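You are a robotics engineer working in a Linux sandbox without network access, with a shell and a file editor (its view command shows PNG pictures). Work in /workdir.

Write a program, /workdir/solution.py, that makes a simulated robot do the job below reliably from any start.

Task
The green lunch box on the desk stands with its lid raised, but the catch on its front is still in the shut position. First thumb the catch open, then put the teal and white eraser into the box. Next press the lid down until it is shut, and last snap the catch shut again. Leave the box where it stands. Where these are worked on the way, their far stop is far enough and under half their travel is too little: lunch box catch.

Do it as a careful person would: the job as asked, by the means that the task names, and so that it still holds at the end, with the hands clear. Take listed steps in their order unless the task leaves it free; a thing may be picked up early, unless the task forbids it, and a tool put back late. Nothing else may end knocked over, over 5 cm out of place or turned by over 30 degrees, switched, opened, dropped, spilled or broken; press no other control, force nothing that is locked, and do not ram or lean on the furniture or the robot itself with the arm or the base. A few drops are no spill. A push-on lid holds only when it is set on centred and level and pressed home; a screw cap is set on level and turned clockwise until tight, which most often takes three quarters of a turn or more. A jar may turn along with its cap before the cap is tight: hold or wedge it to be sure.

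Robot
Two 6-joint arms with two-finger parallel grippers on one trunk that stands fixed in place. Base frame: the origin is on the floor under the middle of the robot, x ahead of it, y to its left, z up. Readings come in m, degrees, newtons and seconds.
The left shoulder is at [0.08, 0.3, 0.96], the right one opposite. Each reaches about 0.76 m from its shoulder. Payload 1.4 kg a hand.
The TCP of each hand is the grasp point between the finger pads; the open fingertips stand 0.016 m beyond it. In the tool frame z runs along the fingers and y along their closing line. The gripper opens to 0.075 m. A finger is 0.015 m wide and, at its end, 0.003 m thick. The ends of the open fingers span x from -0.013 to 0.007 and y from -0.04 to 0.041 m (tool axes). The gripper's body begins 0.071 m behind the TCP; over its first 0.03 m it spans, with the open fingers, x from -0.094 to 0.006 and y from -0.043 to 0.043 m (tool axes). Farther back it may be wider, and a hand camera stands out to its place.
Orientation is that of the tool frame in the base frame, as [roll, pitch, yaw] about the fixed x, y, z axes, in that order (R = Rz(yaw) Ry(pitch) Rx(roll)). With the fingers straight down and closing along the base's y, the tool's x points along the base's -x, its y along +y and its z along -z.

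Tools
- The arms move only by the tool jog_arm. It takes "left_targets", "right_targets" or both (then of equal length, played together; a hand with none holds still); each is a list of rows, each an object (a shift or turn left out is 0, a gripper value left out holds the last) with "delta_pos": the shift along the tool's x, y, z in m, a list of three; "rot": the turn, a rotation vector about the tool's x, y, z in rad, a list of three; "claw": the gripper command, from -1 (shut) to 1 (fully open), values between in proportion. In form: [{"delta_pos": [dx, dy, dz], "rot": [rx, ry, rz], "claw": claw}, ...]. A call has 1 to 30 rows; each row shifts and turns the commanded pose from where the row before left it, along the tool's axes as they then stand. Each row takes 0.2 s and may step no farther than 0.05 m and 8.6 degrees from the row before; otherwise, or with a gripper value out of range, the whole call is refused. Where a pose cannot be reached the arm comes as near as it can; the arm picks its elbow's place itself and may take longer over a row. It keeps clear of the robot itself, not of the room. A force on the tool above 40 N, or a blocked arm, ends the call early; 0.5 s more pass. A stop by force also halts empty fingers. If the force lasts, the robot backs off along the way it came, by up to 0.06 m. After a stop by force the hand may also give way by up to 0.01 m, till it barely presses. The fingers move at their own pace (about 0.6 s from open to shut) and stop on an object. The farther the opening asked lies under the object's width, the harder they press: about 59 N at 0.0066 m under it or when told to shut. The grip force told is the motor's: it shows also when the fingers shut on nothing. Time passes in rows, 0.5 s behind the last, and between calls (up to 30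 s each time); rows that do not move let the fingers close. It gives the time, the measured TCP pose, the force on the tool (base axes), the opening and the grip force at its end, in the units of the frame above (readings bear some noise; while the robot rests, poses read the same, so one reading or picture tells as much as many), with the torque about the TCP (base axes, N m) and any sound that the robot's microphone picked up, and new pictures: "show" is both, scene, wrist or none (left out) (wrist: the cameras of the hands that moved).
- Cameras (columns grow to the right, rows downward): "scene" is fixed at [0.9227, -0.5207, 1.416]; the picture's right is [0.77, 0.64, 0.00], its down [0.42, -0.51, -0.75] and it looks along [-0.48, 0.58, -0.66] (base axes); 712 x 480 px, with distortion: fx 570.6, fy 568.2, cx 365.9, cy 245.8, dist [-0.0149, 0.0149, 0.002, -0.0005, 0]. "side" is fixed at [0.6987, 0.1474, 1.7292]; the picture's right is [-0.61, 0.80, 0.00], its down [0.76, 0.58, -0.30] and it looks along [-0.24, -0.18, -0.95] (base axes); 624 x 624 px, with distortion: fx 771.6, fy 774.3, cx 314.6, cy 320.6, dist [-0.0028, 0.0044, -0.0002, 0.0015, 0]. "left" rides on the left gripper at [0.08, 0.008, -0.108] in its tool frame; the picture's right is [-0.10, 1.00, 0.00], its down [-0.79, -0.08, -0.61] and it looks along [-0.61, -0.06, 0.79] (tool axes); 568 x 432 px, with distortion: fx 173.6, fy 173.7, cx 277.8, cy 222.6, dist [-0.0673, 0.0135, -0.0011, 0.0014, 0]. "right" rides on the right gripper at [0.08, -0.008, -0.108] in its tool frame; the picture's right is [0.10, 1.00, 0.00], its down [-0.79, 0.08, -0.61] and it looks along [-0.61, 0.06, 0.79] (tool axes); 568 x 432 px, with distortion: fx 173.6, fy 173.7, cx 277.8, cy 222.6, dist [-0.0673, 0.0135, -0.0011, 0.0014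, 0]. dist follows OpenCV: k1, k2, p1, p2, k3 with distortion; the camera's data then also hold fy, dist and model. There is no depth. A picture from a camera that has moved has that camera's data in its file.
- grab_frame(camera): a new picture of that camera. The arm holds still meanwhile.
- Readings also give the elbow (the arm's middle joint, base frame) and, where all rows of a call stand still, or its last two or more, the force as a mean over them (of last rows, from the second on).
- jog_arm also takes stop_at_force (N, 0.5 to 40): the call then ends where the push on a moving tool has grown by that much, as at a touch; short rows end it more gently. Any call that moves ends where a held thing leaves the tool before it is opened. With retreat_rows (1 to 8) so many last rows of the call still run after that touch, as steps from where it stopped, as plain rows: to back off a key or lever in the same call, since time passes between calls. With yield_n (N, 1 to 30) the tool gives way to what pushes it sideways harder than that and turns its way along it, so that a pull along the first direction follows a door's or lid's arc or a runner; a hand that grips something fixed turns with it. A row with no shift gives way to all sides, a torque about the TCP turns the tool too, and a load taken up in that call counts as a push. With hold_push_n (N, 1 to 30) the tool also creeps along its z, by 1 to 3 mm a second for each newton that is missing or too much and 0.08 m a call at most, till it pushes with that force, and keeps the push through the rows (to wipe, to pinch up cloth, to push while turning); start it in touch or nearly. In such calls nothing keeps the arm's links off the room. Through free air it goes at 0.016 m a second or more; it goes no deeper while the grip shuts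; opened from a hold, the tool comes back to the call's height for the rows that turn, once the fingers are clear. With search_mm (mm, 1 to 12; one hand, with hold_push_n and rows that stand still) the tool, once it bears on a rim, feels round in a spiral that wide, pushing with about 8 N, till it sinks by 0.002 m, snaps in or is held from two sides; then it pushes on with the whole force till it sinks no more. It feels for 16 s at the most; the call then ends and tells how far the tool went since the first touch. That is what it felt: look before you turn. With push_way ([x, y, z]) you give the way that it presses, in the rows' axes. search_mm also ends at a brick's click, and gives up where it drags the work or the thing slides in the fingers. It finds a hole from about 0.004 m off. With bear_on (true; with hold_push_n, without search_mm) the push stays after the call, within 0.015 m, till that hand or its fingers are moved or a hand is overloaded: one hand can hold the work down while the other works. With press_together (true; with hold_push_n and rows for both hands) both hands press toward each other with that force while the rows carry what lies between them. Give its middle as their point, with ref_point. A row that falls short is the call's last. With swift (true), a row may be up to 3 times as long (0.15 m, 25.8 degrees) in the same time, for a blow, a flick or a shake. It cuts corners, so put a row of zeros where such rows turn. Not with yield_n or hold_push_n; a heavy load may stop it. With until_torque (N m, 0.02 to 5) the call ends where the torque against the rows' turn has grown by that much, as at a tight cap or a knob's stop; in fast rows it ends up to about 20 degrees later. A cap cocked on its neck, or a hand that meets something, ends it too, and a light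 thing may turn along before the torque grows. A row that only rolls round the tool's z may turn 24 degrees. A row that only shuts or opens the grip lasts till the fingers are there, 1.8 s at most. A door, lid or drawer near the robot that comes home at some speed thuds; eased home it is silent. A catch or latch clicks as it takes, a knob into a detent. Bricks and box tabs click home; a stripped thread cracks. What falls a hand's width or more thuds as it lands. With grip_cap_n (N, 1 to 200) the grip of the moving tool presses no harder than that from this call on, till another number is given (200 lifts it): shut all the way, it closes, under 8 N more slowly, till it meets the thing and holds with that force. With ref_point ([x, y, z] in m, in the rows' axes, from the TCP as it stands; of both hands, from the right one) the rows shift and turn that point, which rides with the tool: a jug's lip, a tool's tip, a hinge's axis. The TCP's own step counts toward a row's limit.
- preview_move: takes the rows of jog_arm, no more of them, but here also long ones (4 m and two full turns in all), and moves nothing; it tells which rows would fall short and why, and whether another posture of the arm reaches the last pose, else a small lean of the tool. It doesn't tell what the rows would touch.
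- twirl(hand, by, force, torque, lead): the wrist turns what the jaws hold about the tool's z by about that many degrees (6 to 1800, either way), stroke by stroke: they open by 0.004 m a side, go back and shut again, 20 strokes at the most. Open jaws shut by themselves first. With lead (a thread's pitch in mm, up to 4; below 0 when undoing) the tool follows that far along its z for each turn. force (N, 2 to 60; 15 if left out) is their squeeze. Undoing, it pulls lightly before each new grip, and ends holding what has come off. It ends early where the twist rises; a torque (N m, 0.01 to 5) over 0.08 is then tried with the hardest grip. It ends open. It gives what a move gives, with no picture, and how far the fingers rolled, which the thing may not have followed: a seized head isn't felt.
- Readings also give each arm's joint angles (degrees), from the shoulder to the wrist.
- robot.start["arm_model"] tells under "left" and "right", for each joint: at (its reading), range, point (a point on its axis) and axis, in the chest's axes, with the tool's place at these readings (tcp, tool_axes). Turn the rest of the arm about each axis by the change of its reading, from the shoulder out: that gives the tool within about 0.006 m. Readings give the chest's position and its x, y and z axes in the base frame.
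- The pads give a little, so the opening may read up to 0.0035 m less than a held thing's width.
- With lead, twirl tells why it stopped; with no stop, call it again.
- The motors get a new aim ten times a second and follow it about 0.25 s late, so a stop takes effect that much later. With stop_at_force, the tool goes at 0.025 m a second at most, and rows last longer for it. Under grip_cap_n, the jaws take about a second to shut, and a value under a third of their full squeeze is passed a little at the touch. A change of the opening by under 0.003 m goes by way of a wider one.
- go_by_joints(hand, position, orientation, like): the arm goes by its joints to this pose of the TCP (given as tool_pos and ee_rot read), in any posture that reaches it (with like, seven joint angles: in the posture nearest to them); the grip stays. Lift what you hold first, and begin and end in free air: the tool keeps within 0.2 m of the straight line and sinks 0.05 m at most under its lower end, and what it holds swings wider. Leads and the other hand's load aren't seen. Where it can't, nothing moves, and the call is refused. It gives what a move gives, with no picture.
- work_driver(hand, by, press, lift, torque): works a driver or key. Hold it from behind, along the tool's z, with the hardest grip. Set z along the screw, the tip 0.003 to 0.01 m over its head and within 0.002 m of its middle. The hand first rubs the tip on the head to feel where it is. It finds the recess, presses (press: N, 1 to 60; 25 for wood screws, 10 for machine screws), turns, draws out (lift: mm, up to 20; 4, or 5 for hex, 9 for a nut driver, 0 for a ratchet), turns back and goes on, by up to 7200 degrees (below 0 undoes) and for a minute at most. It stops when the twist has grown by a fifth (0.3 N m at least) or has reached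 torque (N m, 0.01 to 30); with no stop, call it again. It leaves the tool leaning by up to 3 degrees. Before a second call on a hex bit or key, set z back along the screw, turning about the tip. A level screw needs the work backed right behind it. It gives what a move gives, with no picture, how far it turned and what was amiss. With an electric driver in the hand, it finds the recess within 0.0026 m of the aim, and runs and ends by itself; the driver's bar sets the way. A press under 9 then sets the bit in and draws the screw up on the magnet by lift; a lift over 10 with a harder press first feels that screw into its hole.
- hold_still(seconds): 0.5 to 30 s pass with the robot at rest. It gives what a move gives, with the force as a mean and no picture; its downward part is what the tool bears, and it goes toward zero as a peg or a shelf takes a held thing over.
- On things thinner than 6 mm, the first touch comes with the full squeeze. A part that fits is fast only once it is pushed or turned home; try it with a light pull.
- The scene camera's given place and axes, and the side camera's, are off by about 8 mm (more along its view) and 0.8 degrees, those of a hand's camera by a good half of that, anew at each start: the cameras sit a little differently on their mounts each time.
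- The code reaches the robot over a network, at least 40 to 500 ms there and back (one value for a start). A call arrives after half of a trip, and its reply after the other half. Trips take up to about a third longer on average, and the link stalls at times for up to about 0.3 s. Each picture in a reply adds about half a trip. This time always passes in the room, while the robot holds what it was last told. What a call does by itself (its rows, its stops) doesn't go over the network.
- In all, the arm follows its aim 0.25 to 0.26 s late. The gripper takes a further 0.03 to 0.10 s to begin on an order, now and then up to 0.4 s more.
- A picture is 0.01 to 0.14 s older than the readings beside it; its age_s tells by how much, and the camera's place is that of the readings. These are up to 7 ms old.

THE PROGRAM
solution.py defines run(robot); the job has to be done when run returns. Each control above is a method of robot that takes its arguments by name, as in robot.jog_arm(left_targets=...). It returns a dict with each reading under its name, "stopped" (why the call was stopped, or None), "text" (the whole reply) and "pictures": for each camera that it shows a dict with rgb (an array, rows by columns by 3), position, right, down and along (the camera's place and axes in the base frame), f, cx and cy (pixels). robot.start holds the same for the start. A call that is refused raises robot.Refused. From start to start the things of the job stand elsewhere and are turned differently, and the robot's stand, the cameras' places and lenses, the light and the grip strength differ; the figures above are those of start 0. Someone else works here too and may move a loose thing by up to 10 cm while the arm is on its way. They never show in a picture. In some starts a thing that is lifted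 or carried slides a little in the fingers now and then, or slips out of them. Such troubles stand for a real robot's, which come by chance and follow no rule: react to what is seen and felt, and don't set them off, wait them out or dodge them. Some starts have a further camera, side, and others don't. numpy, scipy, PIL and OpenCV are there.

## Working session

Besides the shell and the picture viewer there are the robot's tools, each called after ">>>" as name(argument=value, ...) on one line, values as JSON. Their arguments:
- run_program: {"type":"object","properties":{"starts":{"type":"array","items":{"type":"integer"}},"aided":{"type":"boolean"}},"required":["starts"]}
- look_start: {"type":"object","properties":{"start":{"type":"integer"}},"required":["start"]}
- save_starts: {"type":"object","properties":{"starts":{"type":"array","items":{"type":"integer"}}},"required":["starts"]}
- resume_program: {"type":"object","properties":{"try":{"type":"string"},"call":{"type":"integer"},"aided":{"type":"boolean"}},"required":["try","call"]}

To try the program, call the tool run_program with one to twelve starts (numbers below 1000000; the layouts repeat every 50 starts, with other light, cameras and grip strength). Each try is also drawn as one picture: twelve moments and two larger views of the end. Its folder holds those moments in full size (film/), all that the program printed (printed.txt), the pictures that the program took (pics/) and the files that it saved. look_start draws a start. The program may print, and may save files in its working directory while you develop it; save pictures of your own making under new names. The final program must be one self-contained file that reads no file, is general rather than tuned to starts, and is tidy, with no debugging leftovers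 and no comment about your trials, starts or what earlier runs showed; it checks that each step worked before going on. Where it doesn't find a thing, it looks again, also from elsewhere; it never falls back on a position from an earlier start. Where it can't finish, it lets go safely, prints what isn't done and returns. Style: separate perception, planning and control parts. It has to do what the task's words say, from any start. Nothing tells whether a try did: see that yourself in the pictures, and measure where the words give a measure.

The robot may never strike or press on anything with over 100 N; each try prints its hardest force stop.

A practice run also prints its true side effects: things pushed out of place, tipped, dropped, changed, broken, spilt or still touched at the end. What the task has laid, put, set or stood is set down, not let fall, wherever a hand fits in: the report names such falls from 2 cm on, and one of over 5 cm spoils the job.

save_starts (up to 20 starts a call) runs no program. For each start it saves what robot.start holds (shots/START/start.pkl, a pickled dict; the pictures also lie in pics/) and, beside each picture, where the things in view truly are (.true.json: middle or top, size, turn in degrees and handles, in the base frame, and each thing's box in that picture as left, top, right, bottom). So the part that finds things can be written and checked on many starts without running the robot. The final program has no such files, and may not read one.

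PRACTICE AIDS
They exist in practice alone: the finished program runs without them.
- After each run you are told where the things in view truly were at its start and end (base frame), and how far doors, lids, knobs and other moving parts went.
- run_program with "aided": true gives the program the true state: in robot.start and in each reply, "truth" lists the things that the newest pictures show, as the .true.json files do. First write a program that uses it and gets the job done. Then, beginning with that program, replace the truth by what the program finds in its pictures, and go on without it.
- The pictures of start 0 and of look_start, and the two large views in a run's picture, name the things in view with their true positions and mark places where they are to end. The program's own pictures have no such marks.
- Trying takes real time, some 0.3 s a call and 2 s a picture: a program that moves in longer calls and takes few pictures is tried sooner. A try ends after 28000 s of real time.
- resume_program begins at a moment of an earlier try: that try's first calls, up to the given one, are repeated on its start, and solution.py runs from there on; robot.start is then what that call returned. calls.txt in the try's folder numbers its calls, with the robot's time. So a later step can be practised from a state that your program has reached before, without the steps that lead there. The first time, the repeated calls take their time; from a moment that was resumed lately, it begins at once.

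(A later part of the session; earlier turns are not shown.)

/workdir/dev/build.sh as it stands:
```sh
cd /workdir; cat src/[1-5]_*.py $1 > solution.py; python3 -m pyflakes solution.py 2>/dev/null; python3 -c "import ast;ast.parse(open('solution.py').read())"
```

View /workdir/dev/m1.png

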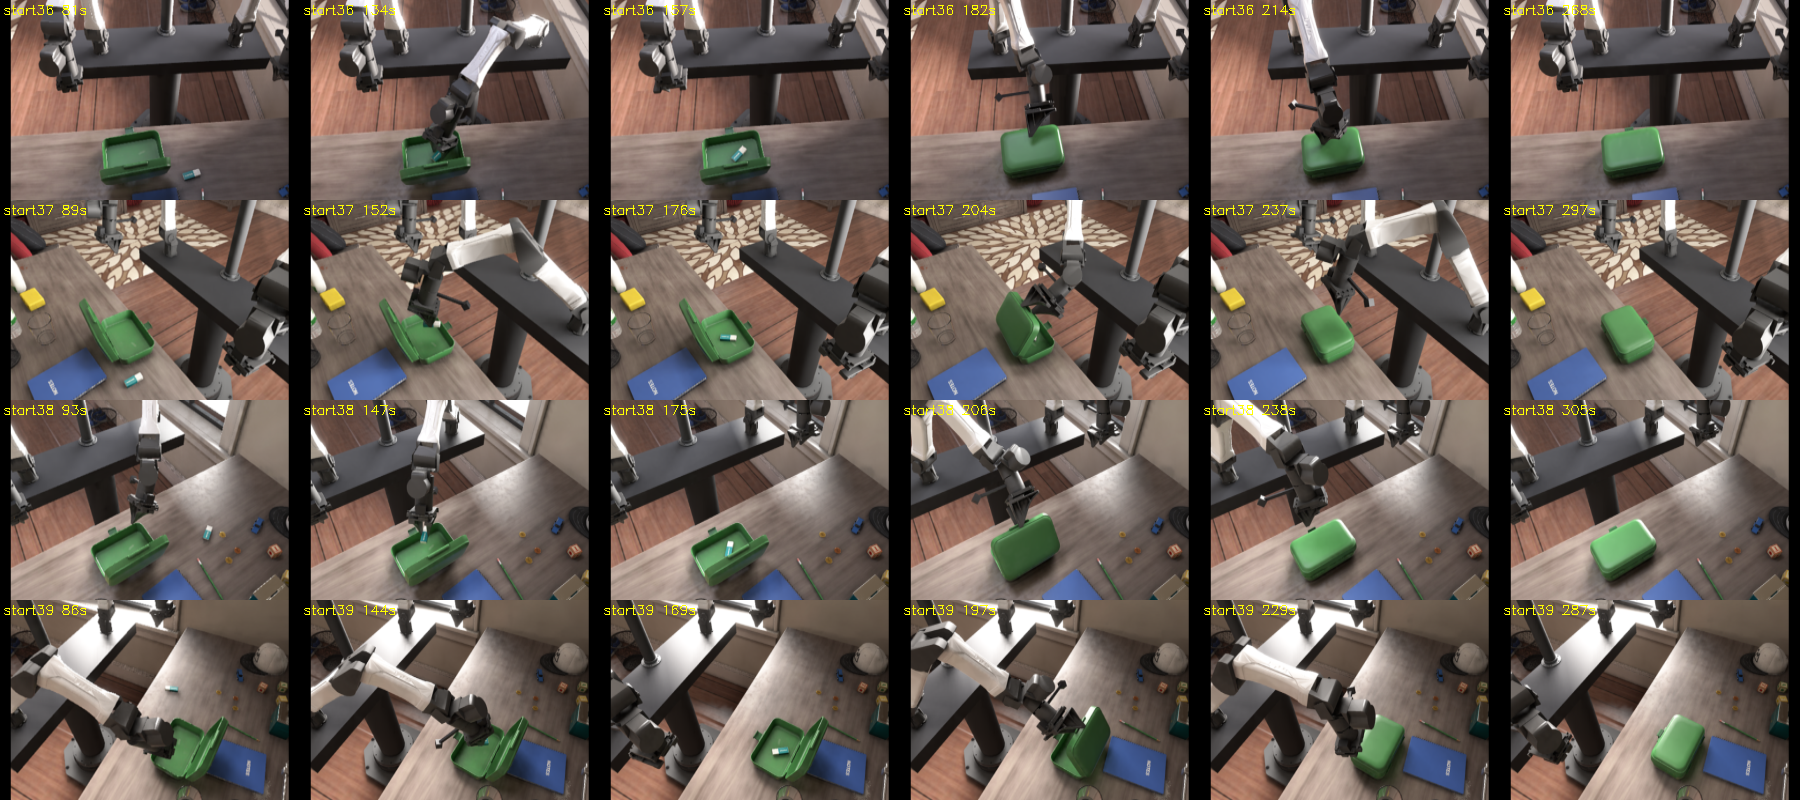

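>>> run_program(starts=[300,303,306,309,312,315,318,321,324,327,330,333])

```text
start 300: the program ran to its end; ended at 317 s after 151 calls; force stops 0; side effects: none; picture: runs/025_start300/film.png
truly, at the start (base frame, m): lunch box catch middle [0.582, -0.099, 0.807], turned to 0.0 degrees (shut 0.0, open 80.0); eraser middle [0.593, 0.167, 0.766], turned 87.0 degrees; lunch box middle [0.659, -0.086, 0.781], turned -80.0 degrees; lunch box lid middle [0.732, -0.073, 0.881], turned to 75.0 degrees (shut 0.0, open 105.0); coin middle [0.75, 0.25, 0.761], turned -90.0 degrees; tumbler middle [0.78, -0.27, 0.806], turned -90.0 degrees; sponge middle [0.77, -0.51, 0.778]; rear wheel middle [0.808, 0.41, 0.766], turned to 0.0 degrees (shut 0.0, open 360.0); toy car middle [0.815, 0.39, 0.773], turned -70.0 degrees; front wheel middle [0.822, 0.37, 0.766], turned to 0.0 degrees (shut 0.0, open 360.0)
truly, at the end (base frame, m): lunch box catch middle [0.581, -0.099, 0.807], turned to 0.0 degrees (shut 0.0, open 80.0); lunch box middle [0.658, -0.086, 0.781], turned -80.0 degrees; lunch box lid middle [0.656, -0.087, 0.827], turned to -0.0 degrees (shut 0.0, open 105.0)
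truly, parts that move: lunch box catch turns from 0 (shut) to 80 (open) degrees: 0 at the start, 0 to 80 on the way, 0 at the end; lunch box lid turns from 0 (shut) to 105 (open) degrees: 75 at the start, -0 to 105 on the way, -0 at the end; rear wheel turns from 0 (shut) to 360 (open) degrees: 0 at the start, 0 to 0 on the way, 0 at the end; front wheel turns from 0 (shut) to 360 (open) degrees: 0 at the start, 0 to 0 on the way, 0 at the end; radio volume knob turns from 0 (shut) to 270 (open) degrees: 0 at the start, 0 to 0 on the way, 0 at the end; right hutch drawer slides from 0 (shut) to 150 (open) mm: 0 at the start, 0 to 0 on the way, 0 at the end
Done: the eraser is in the lunch box, and lid and catch are shut.

start 303: the program ran to its end; ended at 285 s after 158 calls; force stops 0; side effects: none; picture: runs/025_start303/film.png
truly, at the start (base frame, m): lunch box catch middle [0.531, -0.1, 0.807], turned to 0.0 degrees (shut 0.0, open 80.0); eraser middle [0.655, 0.1, 0.766], turned 101.0 degrees; lunch box middle [0.609, -0.1, 0.781], turned -90.0 degrees; lunch box lid middle [0.683, -0.1, 0.881], turned to 75.0 degrees (shut 0.0, open 105.0); coin middle [0.7, 0.25, 0.761], turned -90.0 degrees; tumbler middle [0.73, -0.27, 0.806], turned -90.0 degrees; toy car middle [0.759, 0.39, 0.773], turned -70.0 degrees; rear wheel middle [0.752, 0.41, 0.766], turned to 0.0 degrees (shut 0.0, open 360.0); front wheel middle [0.766, 0.37, 0.766], turned to 0.0 degrees (shut 0.0, open 360.0); sponge middle [0.72, -0.51, 0.778]; coin middle [0.78, 0.25, 0.761], turned -90.0 degrees; coin middle [0.79, 0.195, 0.761], turned -90.0 degrees; water bottle middle [0.83, -0.37, 0.866], turned -90.0 degrees; lid middle [0.83, -0.37, 0.97], turned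 -90.0 degrees
truly, at the end (base frame, m): lunch box catch middle [0.53, -0.098, 0.807], turned to 0.0 degrees (shut 0.0, open 80.0); lunch box middle [0.609, -0.099, 0.781], turned -91.0 degrees; lunch box lid middle [0.606, -0.099, 0.827], turned to -0.0 degrees (shut 0.0, open 105.0); coin middle [0.7, 0.25, 0.761], turned -90.0 degrees; tumbler middle [0.73, -0.27, 0.806], turned -90.0 degrees; sponge middle [0.72, -0.51, 0.778]; rear wheel middle [0.752, 0.41, 0.766], turned to 0.0 degrees (shut 0.0, open 360.0); toy car middle [0.759, 0.39, 0.773], turned -70.0 degrees
truly, parts that move: lunch box catch turns from 0 (shut) to 80 (open) degrees: 0 at the start, 0 to 80 on the way, 0 at the end; lunch box lid turns from 0 (shut) to 105 (open) degrees: 75 at the start, -0 to 105 on the way, -0 at the end; rear wheel turns from 0 (shut) to 360 (open) degrees: 0 at the start, 0 to 0 on the way, 0 at the end; front wheel turns from 0 (shut) to 360 (open) degrees: 0 at the start, 0 to 0 on the way, 0 at the end; radio volume knob turns from 0 (shut) to 270 (open) degrees: 0 at the start, 0 to 0 on the way, 0 at the end; radio tuning knob turns from 0 (shut) to 270 (open) degrees: 0 at the start, 0 to 0 on the way, 0 at the end; right hutch drawer slides from 0 (shut) to 150 (open) mm: 0 at the start, 0 to 0 on the way, 0 at the end
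Done: the eraser is in the lunch box, and lid and catch are shut.

start 306: the program ran to its end; ended at 275 s after 147 calls; force stops 0; side effects: none; picture: runs/025_start306/film.png
truly, at the start (base frame, m): lunch box catch middle [0.5, -0.109, 0.807], turned to 0.0 degrees (shut 0.0, open 80.0); eraser middle [0.563, 0.16, 0.766], turned 140.0 degrees; lunch box middle [0.577, -0.094, 0.781], turned -79.0 degrees; lunch box lid middle [0.649, -0.079, 0.881], turned to 75.0 degrees (shut 0.0, open 105.0); coin middle [0.75, 0.3, 0.761], turned -90.0 degrees; toy car middle [0.75, 0.39, 0.773], turned -70.0 degrees; rear wheel middle [0.743, 0.41, 0.766], turned to 0.0 degrees (shut 0.0, open 360.0); front wheel middle [0.757, 0.37, 0.766], turned to 0.0 degrees (shut 0.0, open 360.0); tumbler middle [0.78, -0.22, 0.806], turned -90.0 degrees; sponge middle [0.77, -0.46, 0.778]; coin middle [0.83, 0.3, 0.761], turned -90.0 degrees
truly, at the end (base frame, m): lunch box catch middle [0.5, -0.109, 0.807], turned to 0.0 degrees (shut 0.0, open 80.0); lunch box middle [0.577, -0.094, 0.781], turned -79.0 degrees; lunch box lid middle [0.574, -0.095, 0.827], turned to -0.0 degrees (shut 0.0, open 105.0); rear wheel middle [0.743, 0.41, 0.766], turned to 0.0 degrees (shut 0.0, open 360.0); toy car middle [0.75, 0.39, 0.773], turned -70.0 degrees; coin middle [0.75, 0.3, 0.761], turned -90.0 degrees; front wheel middle [0.757, 0.37, 0.766], turned to 0.0 degrees (shut 0.0, open 360.0)
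truly, parts that move: lunch box catch turns from 0 (shut) to 80 (open) degrees: 0 at the start, 0 to 80 on the way, 0 at the end; lunch box lid turns from 0 (shut) to 105 (open) degrees: 75 at the start, -0 to 105 on the way, -0 at the end; rear wheel turns from 0 (shut) to 360 (open) degrees: 0 at the start, 0 to 0 on the way, 0 at the end; front wheel turns from 0 (shut) to 360 (open) degrees: 0 at the start, 0 to 0 on the way, 0 at the end
Done: the eraser is in the lunch box, and lid and catch are shut.

start 309: the program ran to its end; ended at 283 s after 151 calls; force stops 0; side effects: none; picture: runs/025_start309/film.png
truly, at the start (base frame, m): lunch box catch middle [0.465, -0.124, 0.807], turned to 0.0 degrees (shut 0.0, open 80.0); eraser middle [0.533, 0.185, 0.766], turned -154.0 degrees; lunch box middle [0.543, -0.124, 0.781], turned -90.0 degrees; lunch box lid middle [0.617, -0.124, 0.881], turned to 75.0 degrees (shut 0.0, open 105.0); coin middle [0.7, 0.25, 0.761], turned -90.0 degrees; tumbler middle [0.73, -0.27, 0.806], turned -90.0 degrees; toy car middle [0.757, 0.39, 0.773], turned -70.0 degrees; rear wheel middle [0.75, 0.41, 0.766], turned to 0.0 degrees (shut 0.0, open 360.0); front wheel middle [0.764, 0.37, 0.766], turned to 0.0 degrees (shut 0.0, open 360.0); sponge middle [0.72, -0.51, 0.778]; coin middle [0.78, 0.25, 0.761], turned -90.0 degrees; coin middle [0.79, 0.195, 0.761], turned -90.0 degrees; water bottle middle [0.83, -0.37, 0.866], turned -90.0 degrees; lid middle [0.83, -0.37, 0.97], turned -90.0 degrees
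truly, at the end (base frame, m): lunch box catch middle [0.465, -0.125, 0.807], turned to 0.0 degrees (shut 0.0, open 80.0); lunch box middle [0.543, -0.125, 0.781], turned -90.0 degrees; lunch box lid middle [0.54, -0.125, 0.827], turned to -0.0 degrees (shut 0.0, open 105.0); coin middle [0.7, 0.25, 0.761], turned -90.0 degrees; tumbler middle [0.73, -0.27, 0.806], turned -90.0 degrees; sponge middle [0.72, -0.51, 0.778]
truly, parts that move: lunch box catch turns from 0 (shut) to 80 (open) degrees: 0 at the start, 0 to 80 on the way, 0 at the end; lunch box lid turns from 0 (shut) to 105 (open) degrees: 75 at the start, -0 to 105 on the way, -0 at the end; rear wheel turns from 0 (shut) to 360 (open) degrees: 0 at the start, 0 to 0 on the way, 0 at the end; front wheel turns from 0 (shut) to 360 (open) degrees: 0 at the start, 0 to 0 on the way, 0 at the end; right hutch drawer slides from 0 (shut) to 150 (open) mm: 0 at the start, 0 to 0 on the way, 0 at the end; radio volume knob turns from 0 (shut) to 270 (open) degrees: 0 at the start, 0 to 0 on the way, 0 at the end
Done: the eraser is in the lunch box, and lid and catch are shut.

start 312: the program ran to its end; ended at 598 s after 225 calls; force stops 0; side effects: none; picture: runs/025_start312/film.png
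truly, at the start (base frame, m): lunch box catch middle [0.534, -0.102, 0.807], turned to 0.0 degrees (shut 0.0, open 80.0); eraser middle [0.568, 0.209, 0.766], turned 65.0 degrees; lunch box middle [0.611, -0.09, 0.781], turned -81.0 degrees; lunch box lid middle [0.684, -0.079, 0.881], turned to 75.0 degrees (shut 0.0, open 105.0); coin middle [0.75, 0.25, 0.761], turned -90.0 degrees; tumbler middle [0.78, -0.27, 0.806], turned -90.0 degrees; rear wheel middle [0.791, 0.41, 0.766], turned to 0.0 degrees (shut 0.0, open 360.0); toy car middle [0.798, 0.39, 0.773], turned -70.0 degrees; front wheel middle [0.805, 0.37, 0.766], turned to 0.0 degrees (shut 0.0, open 360.0); sponge middle [0.77, -0.51, 0.778]
truly, at the end (base frame, m): lunch box catch middle [0.523, -0.104, 0.787], turned to 80.0 degrees (shut 0.0, open 80.0); eraser middle [0.568, 0.209, 0.766], turned 65.0 degrees; lunch box middle [0.612, -0.091, 0.781], turned -81.0 degrees; lunch box lid middle [0.722, -0.074, 0.87], turned to 105.0 degrees (shut 0.0, open 105.0)
truly, parts that move: lunch box catch turns from 0 (shut) to 80 (open) degrees: 0 at the start, 0 to 80 on the way, 80 at the end; lunch box lid turns from 0 (shut) to 105 (open) degrees: 75 at the start, 75 to 105 on the way, 105 at the end; rear wheel turns from 0 (shut) to 360 (open) degrees: 0 at the start, 0 to 0 on the way, 0 at the end; front wheel turns from 0 (shut) to 360 (open) degrees: 0 at the start, 0 to 0 on the way, 0 at the end
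Could not yet put the eraser into the box: the eraser keeps showing elsewhere.
Could not yet put the eraser into the box: the eraser keeps showing elsewhere.
Could not yet put the eraser into the box: the eraser keeps showing elsewhere.
Could not yet put the eraser into the box: the eraser keeps showing elsewhere.
Could not yet put the eraser into the box: the eraser keeps showing elsewhere.
Could not yet put the eraser into the box: the eraser keeps showing elsewhere.
Not done: put the eraser into the box, press the lid shut, snap the catch shut (every attempt failed).

start 315: the program ran to its end; ended at 274 s after 152 calls; force stops 0; side effects: none; picture: runs/025_start315/film.png
truly, at the start (base frame, m): lunch box catch middle [0.448, -0.145, 0.807], turned to 0.0 degrees (shut 0.0, open 80.0); eraser middle [0.658, 0.154, 0.766], turned -133.0 degrees; lunch box middle [0.526, -0.14, 0.781], turned -87.0 degrees; lunch box lid middle [0.6, -0.136, 0.881], turned to 75.0 degrees (shut 0.0, open 105.0); toy car middle [0.691, 0.39, 0.773], turned -70.0 degrees; rear wheel middle [0.684, 0.41, 0.766], turned to 0.0 degrees (shut 0.0, open 360.0); front wheel middle [0.698, 0.37, 0.766], turned to 0.0 degrees (shut 0.0, open 360.0); coin middle [0.75, 0.25, 0.761], turned -90.0 degrees; tumbler middle [0.78, -0.27, 0.806], turned -90.0 degrees; letter block middle [0.801, 0.35, 0.777], turned -102.0 degrees; pencil middle [0.751, 0.09, 0.764], turned -8.0 degrees; sponge middle [0.77, -0.51, 0.778]
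truly, at the end (base frame, m): lunch box catch middle [0.448, -0.145, 0.807], turned to 0.0 degrees (shut 0.0, open 80.0); lunch box middle [0.526, -0.141, 0.781], turned -87.0 degrees; lunch box lid middle [0.524, -0.141, 0.827], turned to -0.0 degrees (shut 0.0, open 105.0); rear wheel middle [0.684, 0.41, 0.766], turned to 0.0 degrees (shut 0.0, open 360.0); toy car middle [0.691, 0.39, 0.773], turned -70.0 degrees; front wheel middle [0.698, 0.37, 0.766], turned to 0.0 degrees (shut 0.0, open 360.0)
truly, parts that move: lunch box catch turns from 0 (shut) to 80 (open) degrees: 0 at the start, 0 to 80 on the way, 0 at the end; lunch box lid turns from 0 (shut) to 105 (open) degrees: 75 at the start, -0 to 105 on the way, -0 at the end; rear wheel turns from 0 (shut) to 360 (open) degrees: 0 at the start, 0 to 0 on the way, 0 at the end; front wheel turns from 0 (shut) to 360 (open) degrees: 0 at the start, 0 to 0 on the way, 0 at the end
Done: the eraser is in the lunch box, and lid and catch are shut.

start 318: the program ran to its end; ended at 322 s after 158 calls; force stops 0; side effects: none; picture: runs/025_start318/film.png
truly, at the start (base frame, m): lunch box catch middle [0.486, -0.041, 0.807], turned to 0.0 degrees (shut 0.0, open 80.0); eraser middle [0.633, 0.186, 0.766], turned -77.0 degrees; lunch box middle [0.564, -0.043, 0.781], turned -92.0 degrees; lunch box lid middle [0.638, -0.045, 0.881], turned to 75.0 degrees (shut 0.0, open 105.0); coin middle [0.7, 0.3, 0.761], turned -90.0 degrees; tumbler middle [0.73, -0.22, 0.806], turned -90.0 degrees; sponge middle [0.72, -0.46, 0.778]; coin middle [0.78, 0.3, 0.761], turned -90.0 degrees; toy car middle [0.767, 0.44, 0.773], turned -70.0 degrees; coin middle [0.79, 0.245,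 0.761], turned -90.0 degrees; water bottle middle [0.83, -0.32, 0.866], turned -90.0 degrees; lid middle [0.83, -0.32, 0.97], turned -90.0 degrees
truly, at the end (base frame, m): lunch box catch middle [0.486, -0.038, 0.807], turned to 0.0 degrees (shut 0.0, open 80.0); lunch box middle [0.565, -0.041, 0.781], turned -92.0 degrees; lunch box lid middle [0.562, -0.041, 0.827], turned to -0.0 degrees (shut 0.0, open 105.0); coin middle [0.7, 0.3, 0.761], turned -90.0 degrees; sponge middle [0.72, -0.46, 0.778]; tumbler middle [0.73, -0.22, 0.806], turned -90.0 degrees
truly, parts that move: lunch box catch turns from 0 (shut) to 80 (open) degrees: 0 at the start, 0 to 80 on the way, 0 at the end; lunch box lid turns from 0 (shut) to 105 (open) degrees: 75 at the start, -0 to 105 on the way, -0 at the end; front wheel turns from 0 (shut) to 360 (open) degrees: 0 at the start, 0 to 0 on the way, 0 at the end; rear wheel turns from 0 (shut) to 360 (open) degrees: 0 at the start, 0 to 0 on the way, 0 at the end; right hutch drawer slides from 0 (shut) to 150 (open) mm: 0 at the start, 0 to 0 on the way, 0 at the end; radio volume knob turns from 0 (shut) to 270 (open) degrees: 0 at the start, 0 to 0 on the way, 0 at the end
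Done: the eraser is in the lunch box, and lid and catch are shut.

start 321: the program ran to its end; ended at 319 s after 150 calls; force stops 0; side effects: none; picture: runs/025_start321/film.png
truly, at the start (base frame, m): lunch box catch middle [0.501, -0.191, 0.807], turned to 0.0 degrees (shut 0.0, open 80.0); eraser middle [0.444, 0.042, 0.766], turned -118.0 degrees; lunch box middle [0.579, -0.189, 0.781], turned -89.0 degrees; lunch box lid middle [0.653, -0.187, 0.881], turned to 75.0 degrees (shut 0.0, open 105.0); coin middle [0.7, 0.2, 0.761], turned -90.0 degrees; tumbler middle [0.73, -0.32, 0.806], turned -90.0 degrees; rear wheel middle [0.743, 0.36, 0.766], turned to 0.0 degrees (shut 0.0, open 360.0); toy car middle [0.75, 0.34, 0.773], turned -70.0 degrees; front wheel middle [0.757, 0.32, 0.766], turned to 0.0 degrees (shut 0.0, open 360.0); coin middle [0.78, 0.2, 0.761], turned -90.0 degrees; sponge middle [0.72, -0.56, 0.778]; coin middle [0.79, 0.145, 0.761], turned -90.0 degrees
truly, at the end (base frame, m): lunch box catch middle [0.501, -0.191, 0.807], turned to 0.0 degrees (shut 0.0, open 80.0); lunch box middle [0.579, -0.189, 0.781], turned -88.0 degrees; lunch box lid middle [0.576, -0.189, 0.827], turned to -0.0 degrees (shut 0.0, open 105.0); tumbler middle [0.73, -0.32, 0.806], turned -90.0 degrees; coin middle [0.7, 0.2, 0.761], turned -90.0 degrees; rear wheel middle [0.743, 0.36, 0.766], turned to 0.0 degrees (shut 0.0, open 360.0); toy car middle [0.75, 0.34, 0.773], turned -70.0 degrees
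truly, parts that move: lunch box catch turns from 0 (shut) to 80 (open) degrees: 0 at the start, 0 to 80 on the way, 0 at the end; lunch box lid turns from 0 (shut) to 105 (open) degrees: 75 at the start, -0 to 105 on the way, -0 at the end; rear wheel turns from 0 (shut) to 360 (open) degrees: 0 at the start, 0 to 0 on the way, 0 at the end; front wheel turns from 0 (shut) to 360 (open) degrees: 0 at the start, 0 to 0 on the way, 0 at the end; right hutch drawer slides from 0 (shut) to 150 (open) mm: 0 at the start, 0 to 0 on the way, 0 at the end; radio volume knob turns from 0 (shut) to 270 (open) degrees: 0 at the start, 0 to 0 on the way, 0 at the end; radio tuning knob turns from 0 (shut) to 270 (open) degrees: 0 at the start, 0 to 0 on the way, 0 at the end
Done: the eraser is in the lunch box, and lid and catch are shut.

start 324: the program ran to its end; ended at 283 s after 152 calls; force stops 0; side effects: none; picture: runs/025_start324/film.png
truly, at the start (base frame, m): lunch box catch middle [0.382, -0.131, 0.807], turned to 0.0 degrees (shut 0.0, open 80.0); eraser middle [0.526, 0.101, 0.766], turned -46.0 degrees; lunch box middle [0.459, -0.146, 0.781], turned -101.0 degrees; lunch box lid middle [0.531, -0.16, 0.881], turned to 75.0 degrees (shut 0.0, open 105.0); toy car middle [0.657, 0.39, 0.773], turned -70.0 degrees; rear wheel middle [0.65, 0.41, 0.766], turned to 0.0 degrees (shut 0.0, open 360.0); front wheel middle [0.664, 0.37, 0.766], turned to 0.0 degrees (shut 0.0, open 360.0); coin middle [0.7, 0.25, 0.761], turned -90.0 degrees; letter block middle [0.767, 0.35, 0.777], turned -102.0 degrees; pencil middle [0.717, 0.09, 0.764], turned -8.0 degrees; coin middle [0.78, 0.25, 0.761], turned -90.0 degrees; coin middle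 [0.79, 0.195, 0.761], turned -90.0 degrees; tumbler middle [0.73, -0.27, 0.806], turned -90.0 degrees; baseball cap middle [0.749, 0.537, 0.811], turned -65.0 degrees
truly, at the end (base frame, m): lunch box catch middle [0.382, -0.13, 0.807], turned to 0.0 degrees (shut 0.0, open 80.0); lunch box middle [0.459, -0.146, 0.781], turned -101.0 degrees; lunch box lid middle [0.456, -0.145, 0.827], turned to -0.0 degrees (shut 0.0, open 105.0); toy car middle [0.657, 0.39, 0.773], turned -70.0 degrees; front wheel middle [0.664, 0.37, 0.766], turned to 0.0 degrees (shut 0.0, open 360.0); coin middle [0.7, 0.25, 0.761], turned -90.0 degrees; tumbler middle [0.73, -0.27, 0.806], turned -90.0 degrees; sponge middle [0.72, -0.51, 0.778]
truly, parts that move: lunch box catch turns from 0 (shut) to 80 (open) degrees: 0 at the start, 0 to 80 on the way, 0 at the end; lunch box lid turns from 0 (shut) to 105 (open) degrees: 75 at the start, -0 to 105 on the way, -0 at the end; rear wheel turns from 0 (shut) to 360 (open) degrees: 0 at the start, 0 to 0 on the way, 0 at the end; front wheel turns from 0 (shut) to 360 (open) degrees: 0 at the start, 0 to 0 on the way, 0 at the end
Done: the eraser is in the lunch box, and lid and catch are shut.

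start 327: the program ran to its end; ended at 278 s after 149 calls; force stops 0; side effects: none; picture: runs/025_start327/film.png
truly, at the start (base frame, m): lunch box catch middle [0.49, -0.128, 0.807], turned to 0.0 degrees (shut 0.0, open 80.0); eraser middle [0.665, 0.042, 0.766], turned -109.0 degrees; lunch box middle [0.566, -0.148, 0.781], turned -105.0 degrees; lunch box lid middle [0.637, -0.167, 0.881], turned to 75.0 degrees (shut 0.0, open 105.0); rear wheel middle [0.743, 0.386, 0.766], turned to 0.0 degrees (shut 0.0, open 360.0); toy car middle [0.75, 0.366, 0.773], turned -70.0 degrees; coin middle [0.75, 0.25, 0.761], turned -90.0 degrees; front wheel middle [0.757, 0.346, 0.766], turned to 0.0 degrees (shut 0.0, open 360.0); tumbler middle [0.78, -0.27, 0.806], turned -90.0 degrees; sponge middle [0.77, -0.51, 0.778]
truly, at the end (base frame, m): lunch box catch middle [0.491, -0.128, 0.807], turned to 0.0 degrees (shut 0.0, open 80.0); lunch box middle [0.567, -0.148, 0.781], turned -105.0 degrees; lunch box lid middle [0.564, -0.147, 0.827], turned to -0.0 degrees (shut 0.0, open 105.0); rear wheel middle [0.743, 0.386, 0.766], turned to 0.0 degrees (shut 0.0, open 360.0); toy car middle [0.75, 0.366, 0.773], turned -70.0 degrees; front wheel middle [0.757, 0.346, 0.766], turned to 0.0 degrees (shut 0.0, open 360.0)
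truly, parts that move: lunch box catch turns from 0 (shut) to 80 (open) degrees: 0 at the start, 0 to 80 on the way, 0 at the end; lunch box lid turns from 0 (shut) to 105 (open) degrees: 75 at the start, -0 to 105 on the way, -0 at the end; rear wheel turns from 0 (shut) to 360 (open) degrees: 0 at the start, 0 to 0 on the way, 0 at the end; front wheel turns from 0 (shut) to 360 (open) degrees: 0 at the start, 0 to 0 on the way, 0 at the end
Done: the eraser is in the lunch box, and lid and catch are shut.

start 330: the program ran to its end; ended at 320 s after 153 calls; force stops 0; side effects: none; picture: runs/025_start330/film.png
truly, at the start (base frame, m): lunch box catch middle [0.434, -0.154, 0.807], turned to 0.0 degrees (shut 0.0, open 80.0); eraser middle [0.502, 0.117, 0.766], turned -42.0 degrees; lunch box middle [0.511, -0.169, 0.781], turned -101.0 degrees; lunch box lid middle [0.583, -0.183, 0.881], turned to 75.0 degrees (shut 0.0, open 105.0); coin middle [0.7, 0.3, 0.761], turned -90.0 degrees; tumbler middle [0.73, -0.22, 0.806], turned -90.0 degrees; sponge middle [0.72, -0.46, 0.778]; toy car middle [0.721, 0.44, 0.773], turned -70.0 degrees; front wheel middle [0.728, 0.42, 0.766], turned to 0.0 degrees (shut 0.0, open 360.0); rear wheel middle [0.714, 0.46, 0.766], turned to 0.0 degrees (shut 0.0, open 360.0); coin middle [0.78, 0.3, 0.761], turned -90.0 degrees; coin middle [0.79, 0.245, 0.761], turned -90.0 degrees; pencil middle [0.781, 0.14, 0.764], turned -8.0 degrees; water bottle middle [0.83, -0.32, 0.866], turned -90.0 degrees; lid middle [0.83, -0.32, 0.97], turned -90.0 degrees
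truly, at the end (base frame, m): lunch box catch middle [0.434, -0.154, 0.807], turned to 0.0 degrees (shut 0.0, open 80.0); lunch box middle [0.511, -0.169, 0.781], turned -101.0 degrees; lunch box lid middle [0.509, -0.168, 0.827], turned to -0.0 degrees (shut 0.0, open 105.0); coin middle [0.7, 0.3, 0.761], turned -90.0 degrees; toy car middle [0.721, 0.44, 0.773], turned -70.0 degrees; sponge middle [0.72, -0.46, 0.778]; tumbler middle [0.73, -0.22, 0.806], turned -90.0 degrees
truly, parts that move: lunch box catch turns from 0 (shut) to 80 (open) degrees: 0 at the start, 0 to 80 on the way, 0 at the end; lunch box lid turns from 0 (shut) to 105 (open) degrees: 75 at the start, -0 to 105 on the way, -0 at the end; front wheel turns from 0 (shut) to 360 (open) degrees: 0 at the start, 0 to 0 on the way, 0 at the end; rear wheel turns from 0 (shut) to 360 (open) degrees: 0 at the start, 0 to 0 on the way, 0 at the end; desk fan speed dial turns from 0 (shut) to 120 (open) degrees: 0 at the start, 0 to 0 on the way, 0 at the end
Done: the eraser is in the lunch box, and lid and catch are shut.

start 333: the program ran to its end; ended at 330 s after 146 calls; force stops 0; side effects: none; picture: runs/025_start333/film.png
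truly, at the start (base frame, m): lunch box catch middle [0.516, -0.1, 0.807], turned to 0.0 degrees (shut 0.0, open 80.0); eraser middle [0.484, 0.089, 0.766], turned -174.0 degrees; lunch box middle [0.594, -0.1, 0.781], turned -90.0 degrees; lunch box lid middle [0.668, -0.1, 0.881], turned to 75.0 degrees (shut 0.0, open 105.0); coin middle [0.7, 0.25, 0.761], turned -90.0 degrees; tumbler middle [0.73, -0.27, 0.806], turned -90.0 degrees; toy car middle [0.744, 0.39, 0.773], turned -70.0 degrees; rear wheel middle [0.737, 0.41, 0.766], turned to 0.0 degrees (shut 0.0, open 360.0); front wheel middle [0.751, 0.37, 0.766], turned to 0.0 degrees (shut 0.0, open 360.0); sponge middle [0.72, -0.51, 0.778]; coin middle [0.78, 0.25, 0.761], turned -90.0 degrees; coin middle [0.79, 0.195, 0.761], turned -90.0 degrees; water bottle middle [0.83, -0.37, 0.866], turned -90.0 degrees; lid middle [0.83, -0.37, 0.97], turned -90.0 degrees
truly, at the end (base frame, m): lunch box catch middle [0.517, -0.102, 0.807], turned to 0.0 degrees (shut 0.0, open 80.0); lunch box middle [0.595, -0.102, 0.781], turned -90.0 degrees; lunch box lid middle [0.592, -0.102, 0.827], turned to -0.0 degrees (shut 0.0, open 105.0); coin middle [0.7, 0.25, 0.761], turned -90.0 degrees; tumbler middle [0.73, -0.27, 0.806], turned -90.0 degrees; rear wheel middle [0.737, 0.41, 0.766], turned to 0.0 degrees (shut 0.0, open 360.0); sponge middle [0.72, -0.51, 0.778]; toy car middle [0.744, 0.39, 0.773], turned -70.0 degrees
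truly, parts that move: lunch box catch turns from 0 (shut) to 80 (open) degrees: 0 at the start, 0 to 80 on the way, 0 at the end; lunch box lid turns from 0 (shut) to 105 (open) degrees: 75 at the start, -0 to 105 on the way, -0 at the end; rear wheel turns from 0 (shut) to 360 (open) degrees: 0 at the start, 0 to 0 on the way, 0 at the end; front wheel turns from 0 (shut) to 360 (open) degrees: 0 at the start, 0 to 0 on the way, 0 at the end; radio volume knob turns from 0 (shut) to 270 (open) degrees: 0 at the start, 0 to 0 on the way, 0 at the end; right hutch drawer slides from 0 (shut) to 150 (open) mm: 0 at the start, 0 to 0 on the way, 0 at the end
Done: the eraser is in the lunch box, and lid and catch are shut.
```

```bash
cd /workdir && md5sum solution.py && sed -n 55,125p runs/025_start312/calls.txt | tr '\n' ';' && echo && ls runs/025_start312/pics | grep png | tr '\n' ' ' && cat dev/dbg.py && cat dev/tr.sh
```

```text
ef27fb7b100aff6126551b8741d9dd60  solution.py
55 126.4 s grab_frame;56 132.2 s jog_arm;57 133.1 s jog_arm;58 133.2 s grab_frame;59 139.1 s jog_arm;60 141.6 s hold_still;61 141.7 s grab_frame;62 147.5 s jog_arm;63 147.6 s grab_frame;64 153.2 s jog_arm;65 155.8 s hold_still;66 155.8 s grab_frame;67 161.2 s jog_arm;68 161.2 s grab_frame;69 165.3 s jog_arm;70 168.2 s jog_arm;71 171.3 s jog_arm;72 173.9 s hold_still;73 173.9 s grab_frame;74 174.1 s grab_frame;75 174.2 s grab_frame;76 174.3 s grab_frame;77 177.5 s grab_frame;78 177.6 s grab_frame;79 177.7 s grab_frame;80 177.8 s grab_frame;81 196.5 s jog_arm;82 199.1 s hold_still;83 199.2 s grab_frame;84 204.0 s jog_arm;85 206.6 s hold_still;86 206.7 s grab_frame;87 212.0 s jog_arm;88 212.1 s grab_frame;89 217.3 s jog_arm;90 219.8 s hold_still;91 219.9 s grab_frame;92 224.6 s jog_arm;93 224.6 s grab_frame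;94 230.3 s jog_arm;95 232.9 s hold_still;96 233.0 s grab_frame;97 237.6 s jog_arm;98 237.7 s grab_frame;99 241.9 s jog_arm;100 244.8 s jog_arm;101 247.9 s jog_arm;102 250.5 s hold_still;103 250.6 s grab_frame;104 250.7 s grab_frame;105 250.8 s grab_frame;106 250.9 s grab_frame;107 253.8 s grab_frame;108 253.9 s grab_frame;109 254.1 s grab_frame;110 254.2 s grab_frame;111 273.9 s jog_arm;112 276.5 s hold_still;113 276.6 s grab_frame;114 282.9 s jog_arm;115 285.4 s hold_still;116 285.5 s grab_frame;117 291.0 s jog_arm;118 291.1 s grab_frame;119 296.1 s jog_arm;120 298.7 s hold_still;121 298.8 s grab_frame;122 304.5 s jog_arm;123 304.6 s grab_frame;124 309.4 s jog_arm;125 311.9 s hold_still;
000_left.png 000_right.png 000_scene.png 000_side.png 001_left.png 001_right.png 002_left.png 002_right.png 003_left.png 003_right.png 004_left.png 004_right.png 006_scene.png 007_side.png 008_left.png 009_right.png 015_left.png 016_scene.png 017_side.png 020_left.png 028_right.png 029_scene.png 030_side.png 033_right.png 045_right.png 046_scene.png 047_side.png 057_left.png 058_right.png 059_scene.png 060_side.png 064_left.png 068_left.png 072_left.png 076_left.png 078_left.png 082_left.png 084_left.png 090_scene.png 091_side.png 092_left.png 093_right.png 094_left.png 095_right.png 096_scene.png 097_side.png 101_left.png 104_left.png 107_left.png 110_left.png 113_left.png 116_left.png 119_left.png 125_scene.png 126_side.png 127_left.png 128_right.png 129_left.png 130_right.png 131_scene.png 132_side.png 136_left.png 139_left.png 142_left.png 145_left.png 147_left.png 151_left.png 153_left.png 159_scene.png 160_side.png 161_left.png 162_right.png 163_left.png 164_right.png 165_scene.png 166_side.png 170_left.png 173_left.png 175_left.png 179_left.png 181_left.png 184_left.png 188_left.png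 193_scene.png 194_side.png 195_left.png 196_right.png 197_left.png 198_right.png 199_scene.png 200_side.png 204_left.png 207_left.png 210_left.png 214_left.png 216_left.png 219_left.png 222_left.png 228_scene.png 229_side.png 230_left.png 231_right.png 232_left.png 233_right.png 234_scene.png 235_side.png 239_left.png 242_left.png 244_left.png 247_left.png 249_left.png 253_left.png 255_left.png 

import pickle as _pk, time as _tm
np.set_printoptions(precision=1, suppress=True, linewidth=220)
_NOSIDE = False; _LOG = []; _T = {}; _OUT = []
def _say(*a):
    _OUT.append(' '.join(str(x) for x in a))
def _desc(P):
    z=P.R[:,2];tip=P.out(TIP)*1000;az=np.degrees(np.arctan2(z[1],z[0]));t=np.degrees(np.arccos(-z[2]))
    return f"({tip[0]:.0f},{tip[1]:.0f},{tip[2]:.0f} a{az:.0f} t{t:.0f} r{np.degrees(turn_vector(aim(az,t).T@P.R)[2]):.0f})"
def _caller():
    import sys
    f=sys._getframe(2);n=[]
    while f:
        if isinstance(f.f_locals.get('self'),Job) and f.f_code.co_name not in('do','w'): n.append(f.f_code.co_name)
        f=f.f_back
    return '.'.join(n[::-1]).replace('open_catch','oc').replace('stow_eraser','se').replace('shut_lid','sl').replace('shut_catch','sc')
def _wrap(cls,name,after):
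    old=getattr(cls,name)
    def w(self,*a,**k):
        r=old(self,*a,**k);after(self,r,*a,**k);return r
    setattr(cls,name,w)
_N=[0]
def _call(self,r,name,**k):
    _N[0]+=1
    if r.get('truth'):
        for t in (r['truth'] if isinstance(r['truth'],list) else r['truth'].values()): _T[t['name']]=t
    extra={k:v for k,v in r.items() if (not k.startswith(('left','right','chest')) or 'reach' in k or 'short' in k) and k not in('text','time','truth','pictures','stops so far') and v}
    if extra: _say('   !',_N[0],extra)
_wrap(Rig,'call',_call)
_J=[]
def _send(self,r,*a,**k):
    _J.append((_N[0],self.side,_caller(),self.command.copy(),self.q.copy(),self.heading.copy(),self.bias.copy(),self.lag.copy()))
    J=self.chain.tip_levers(self.q);w=1/np.array([.4,1.,.8,.08,.04,.04]);F=np.linalg.lstsq(J*w[:,None],self.STIFFNESS*np.radians(self.command-self.bias-self.q)*w,rcond=None)[0]
    _say(f"{_N[0]} {self.rig.reading['time']:.0f}s {self.side[0]} {_caller()}",_desc(self.world.box().inverse()@self.tool),'F',np.round(F@self.world.box().R).astype(int),f'op {self.opening*1000:.0f}')
_wrap(Arm,'send',_send)
def _truth():
    if 'lunch box' not in _T: return ''
    b=_T['lunch box'];return f"| {b['centre'][0]*1000:.0f},{b['centre'][1]*1000:.0f},{b['yaw']+90:.0f} tilt {b['tilt']} L{_T.get('lunch box lid',{}).get('now')} C{_T.get('lunch box catch',{}).get('now')}"
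_H=[]
_old_misses=Outline.misses
def _misses(self,view,*a):
    r=_old_misses(self,view,*a);_H.append(f"{view.name[:2]}{10*np.sum(np.abs(r)<1.5)/max(self.count,1):.0f}"+('' if self.count>=60 else f'/{self.count}'));del _H[:-8];return r
Outline.misses=_misses
def _keep(kind,self,x,P,views):
    _LOG.append(dict(n=_N[0],kind=kind,x=x,P=P,after=self.x.copy(),mounts={k:(m.p,m.R) for k,m in self.mounts.items()},truth=dict(_T),views=[_pack(v) for v in views]))
_old_track=World.fit_box
def _track(self,views,*a,**k):
    x,P=self.x.copy(),self.P.copy();ok=_old_track(self,views,*a,**k);_keep('box',self,x,P,views)
    jump=[(self.box().into(self.tool(v.name,v.joints[v.name]).out(TIP))-self.box(x).into(self.tool(v.name,v.joints[v.name],x).out(TIP)))*1000 for v in views if v.name in SIDES]
    _say(f"  {_N[0]} BOX[{len(_LOG)-1}]",ok,*_H[-len(views):],*[np.round(j).astype(int) for j in jump],f"{self.x[0]*1000:.0f},{self.x[1]*1000:.0f},{self.x[3]:.0f} L{self.lid:.1f} C{self.catch:.0f}",_truth());return ok
World.fit_box=_track
_PK={}
def _pack(v):
    if id(v) not in _PK: _PK[id(v)]=v.rgb,dict(name=v.name,joints=v.joints,openings=v.openings,picture=dict(rgb=v.rgb,position=v.stated.p,right=v.stated.R[:,0],down=v.stated.R[:,1],along=v.stated.R[:,2],f=v.focal[0],fy=v.focal[1],cx=v.centre[0],cy=v.centre[1],dist=v.distortion))
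    r=_PK.pop(id(v))[1];return r
_old_adopt=World.adopt
def _adopt(self,S):
    x,P=self.x.copy(),self.P.copy();ok=_old_adopt(self,S);e=_T.get('eraser');_keep('eraser',self,x,P,[s.view for s in S])
    _say(f"  {_N[0]} ERASER[{len(_LOG)-1}]",ok,*[f'{s.view.name[:2]}:{s.score:.2f}' for s in S],*_H[-1:],f"at {self.x[6]*1000:.0f},{self.x[7]*1000:.0f},{self.x[8]:.0f}",e and (e['centre'],e['yaw'],e['tilt']));return ok
World.adopt=_adopt
if _NOSIDE:
    _wrap(Rig,'__init__',lambda self,r,*a:setattr(self,'cameras',['scene']))
_wrap(Planner,'best_pair',lambda s,r,*a:_say('PAIR',*[f'{p.side} {p.cost:.1f} {_desc(list(p.stops.values())[-1].pose)}' for p in r]))
_run=run
def run(robot):
    import traceback,builtins
    t=_tm.time();g=globals();g['print']=lambda *a:(_say('>>>',*a),builtins.print(*a))
    try: _run(robot)
    except Exception: print(traceback.format_exc()[-1500:])
    open('trace.txt','w').write('\n'.join(_OUT)+'\n');_pk.dump(dict(log=_LOG,joints=_J,start={k:v for k,v in robot.start.items() if k!='pictures'}),open('log.pkl','wb'))
    builtins.print('sounds',[o.split()[1]+o.split()[-1][1:-2] for o in _OUT if 'heard' in o],'calls',_N[0],'real',round(_tm.time()-t))
# usage: tr.sh rundir from to : compact trace
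awk -v a=$2 -v b=$3 '{n=$1+0; if($1=="!")n=$2+0; if(n>0)c=n; if(c>=a&&c<=b)print}' /workdir/runs/$1/trace.txt | sed "s/\['//;s/', '/ /g;s/'\]//;s/  */ /g;s/\.approach/.ap/;s/\.travel/.tr/;s/hold_down/hd/;s/ tilt 0//;s/ op 0$//" | cut -c1-190
```

View /workdir/runs/025_start312/film.png

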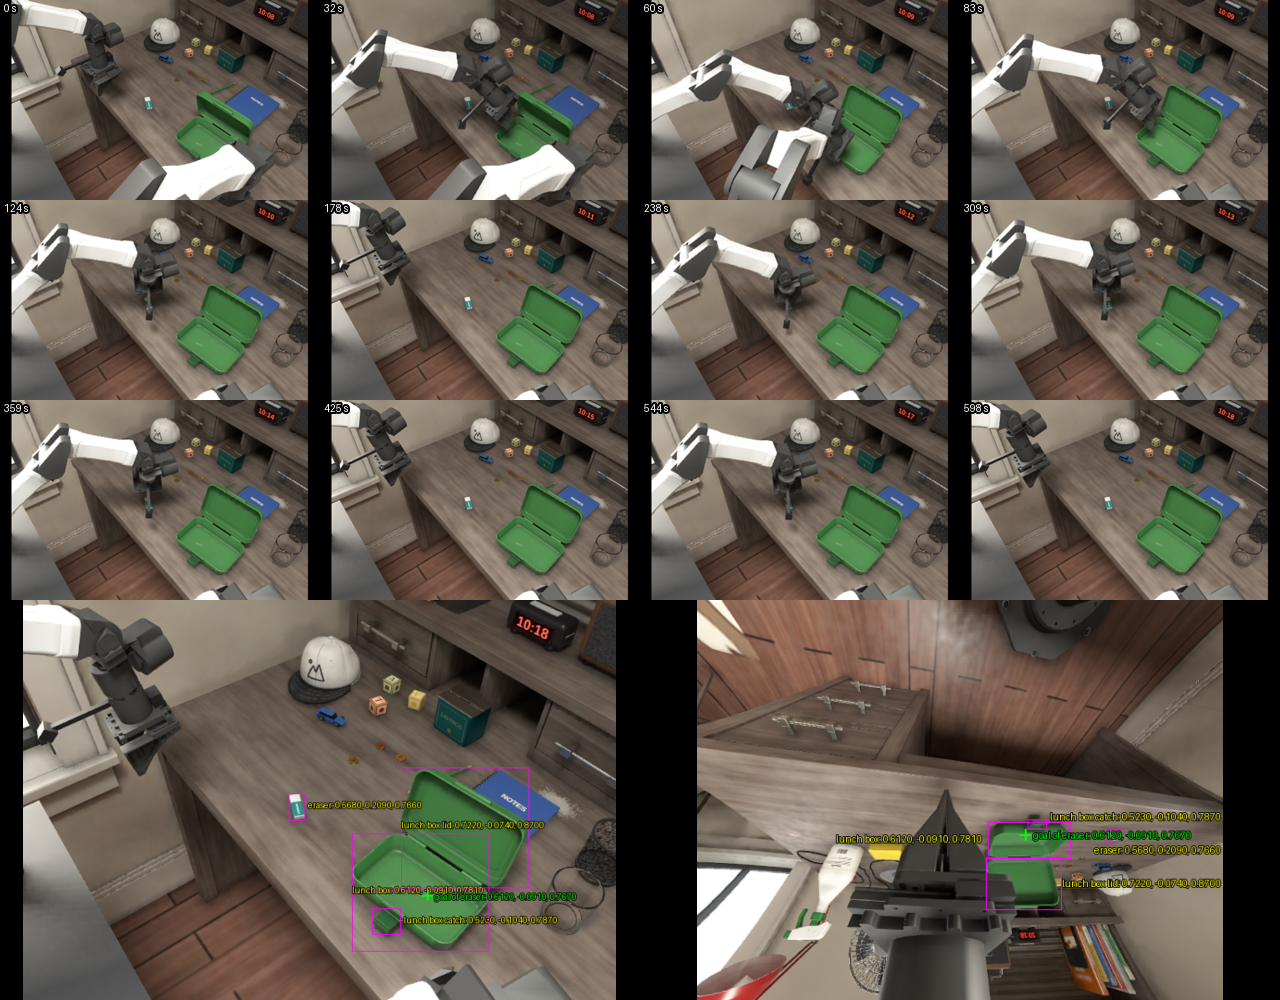

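```bash
cd /workdir && sh dev/build.sh dev/dbg.py && python3 - <<'E'
import cv2,numpy as np
ims=[cv2.imread(f'runs/025_start312/pics/{n}_left.png') for n in ('064','068','072','076','078','082')]
cv2.imwrite('dev/m1.png',np.vstack([np.hstack(ims[:3]),np.hstack(ims[3:])]))
E
```

```text
(no output)
```

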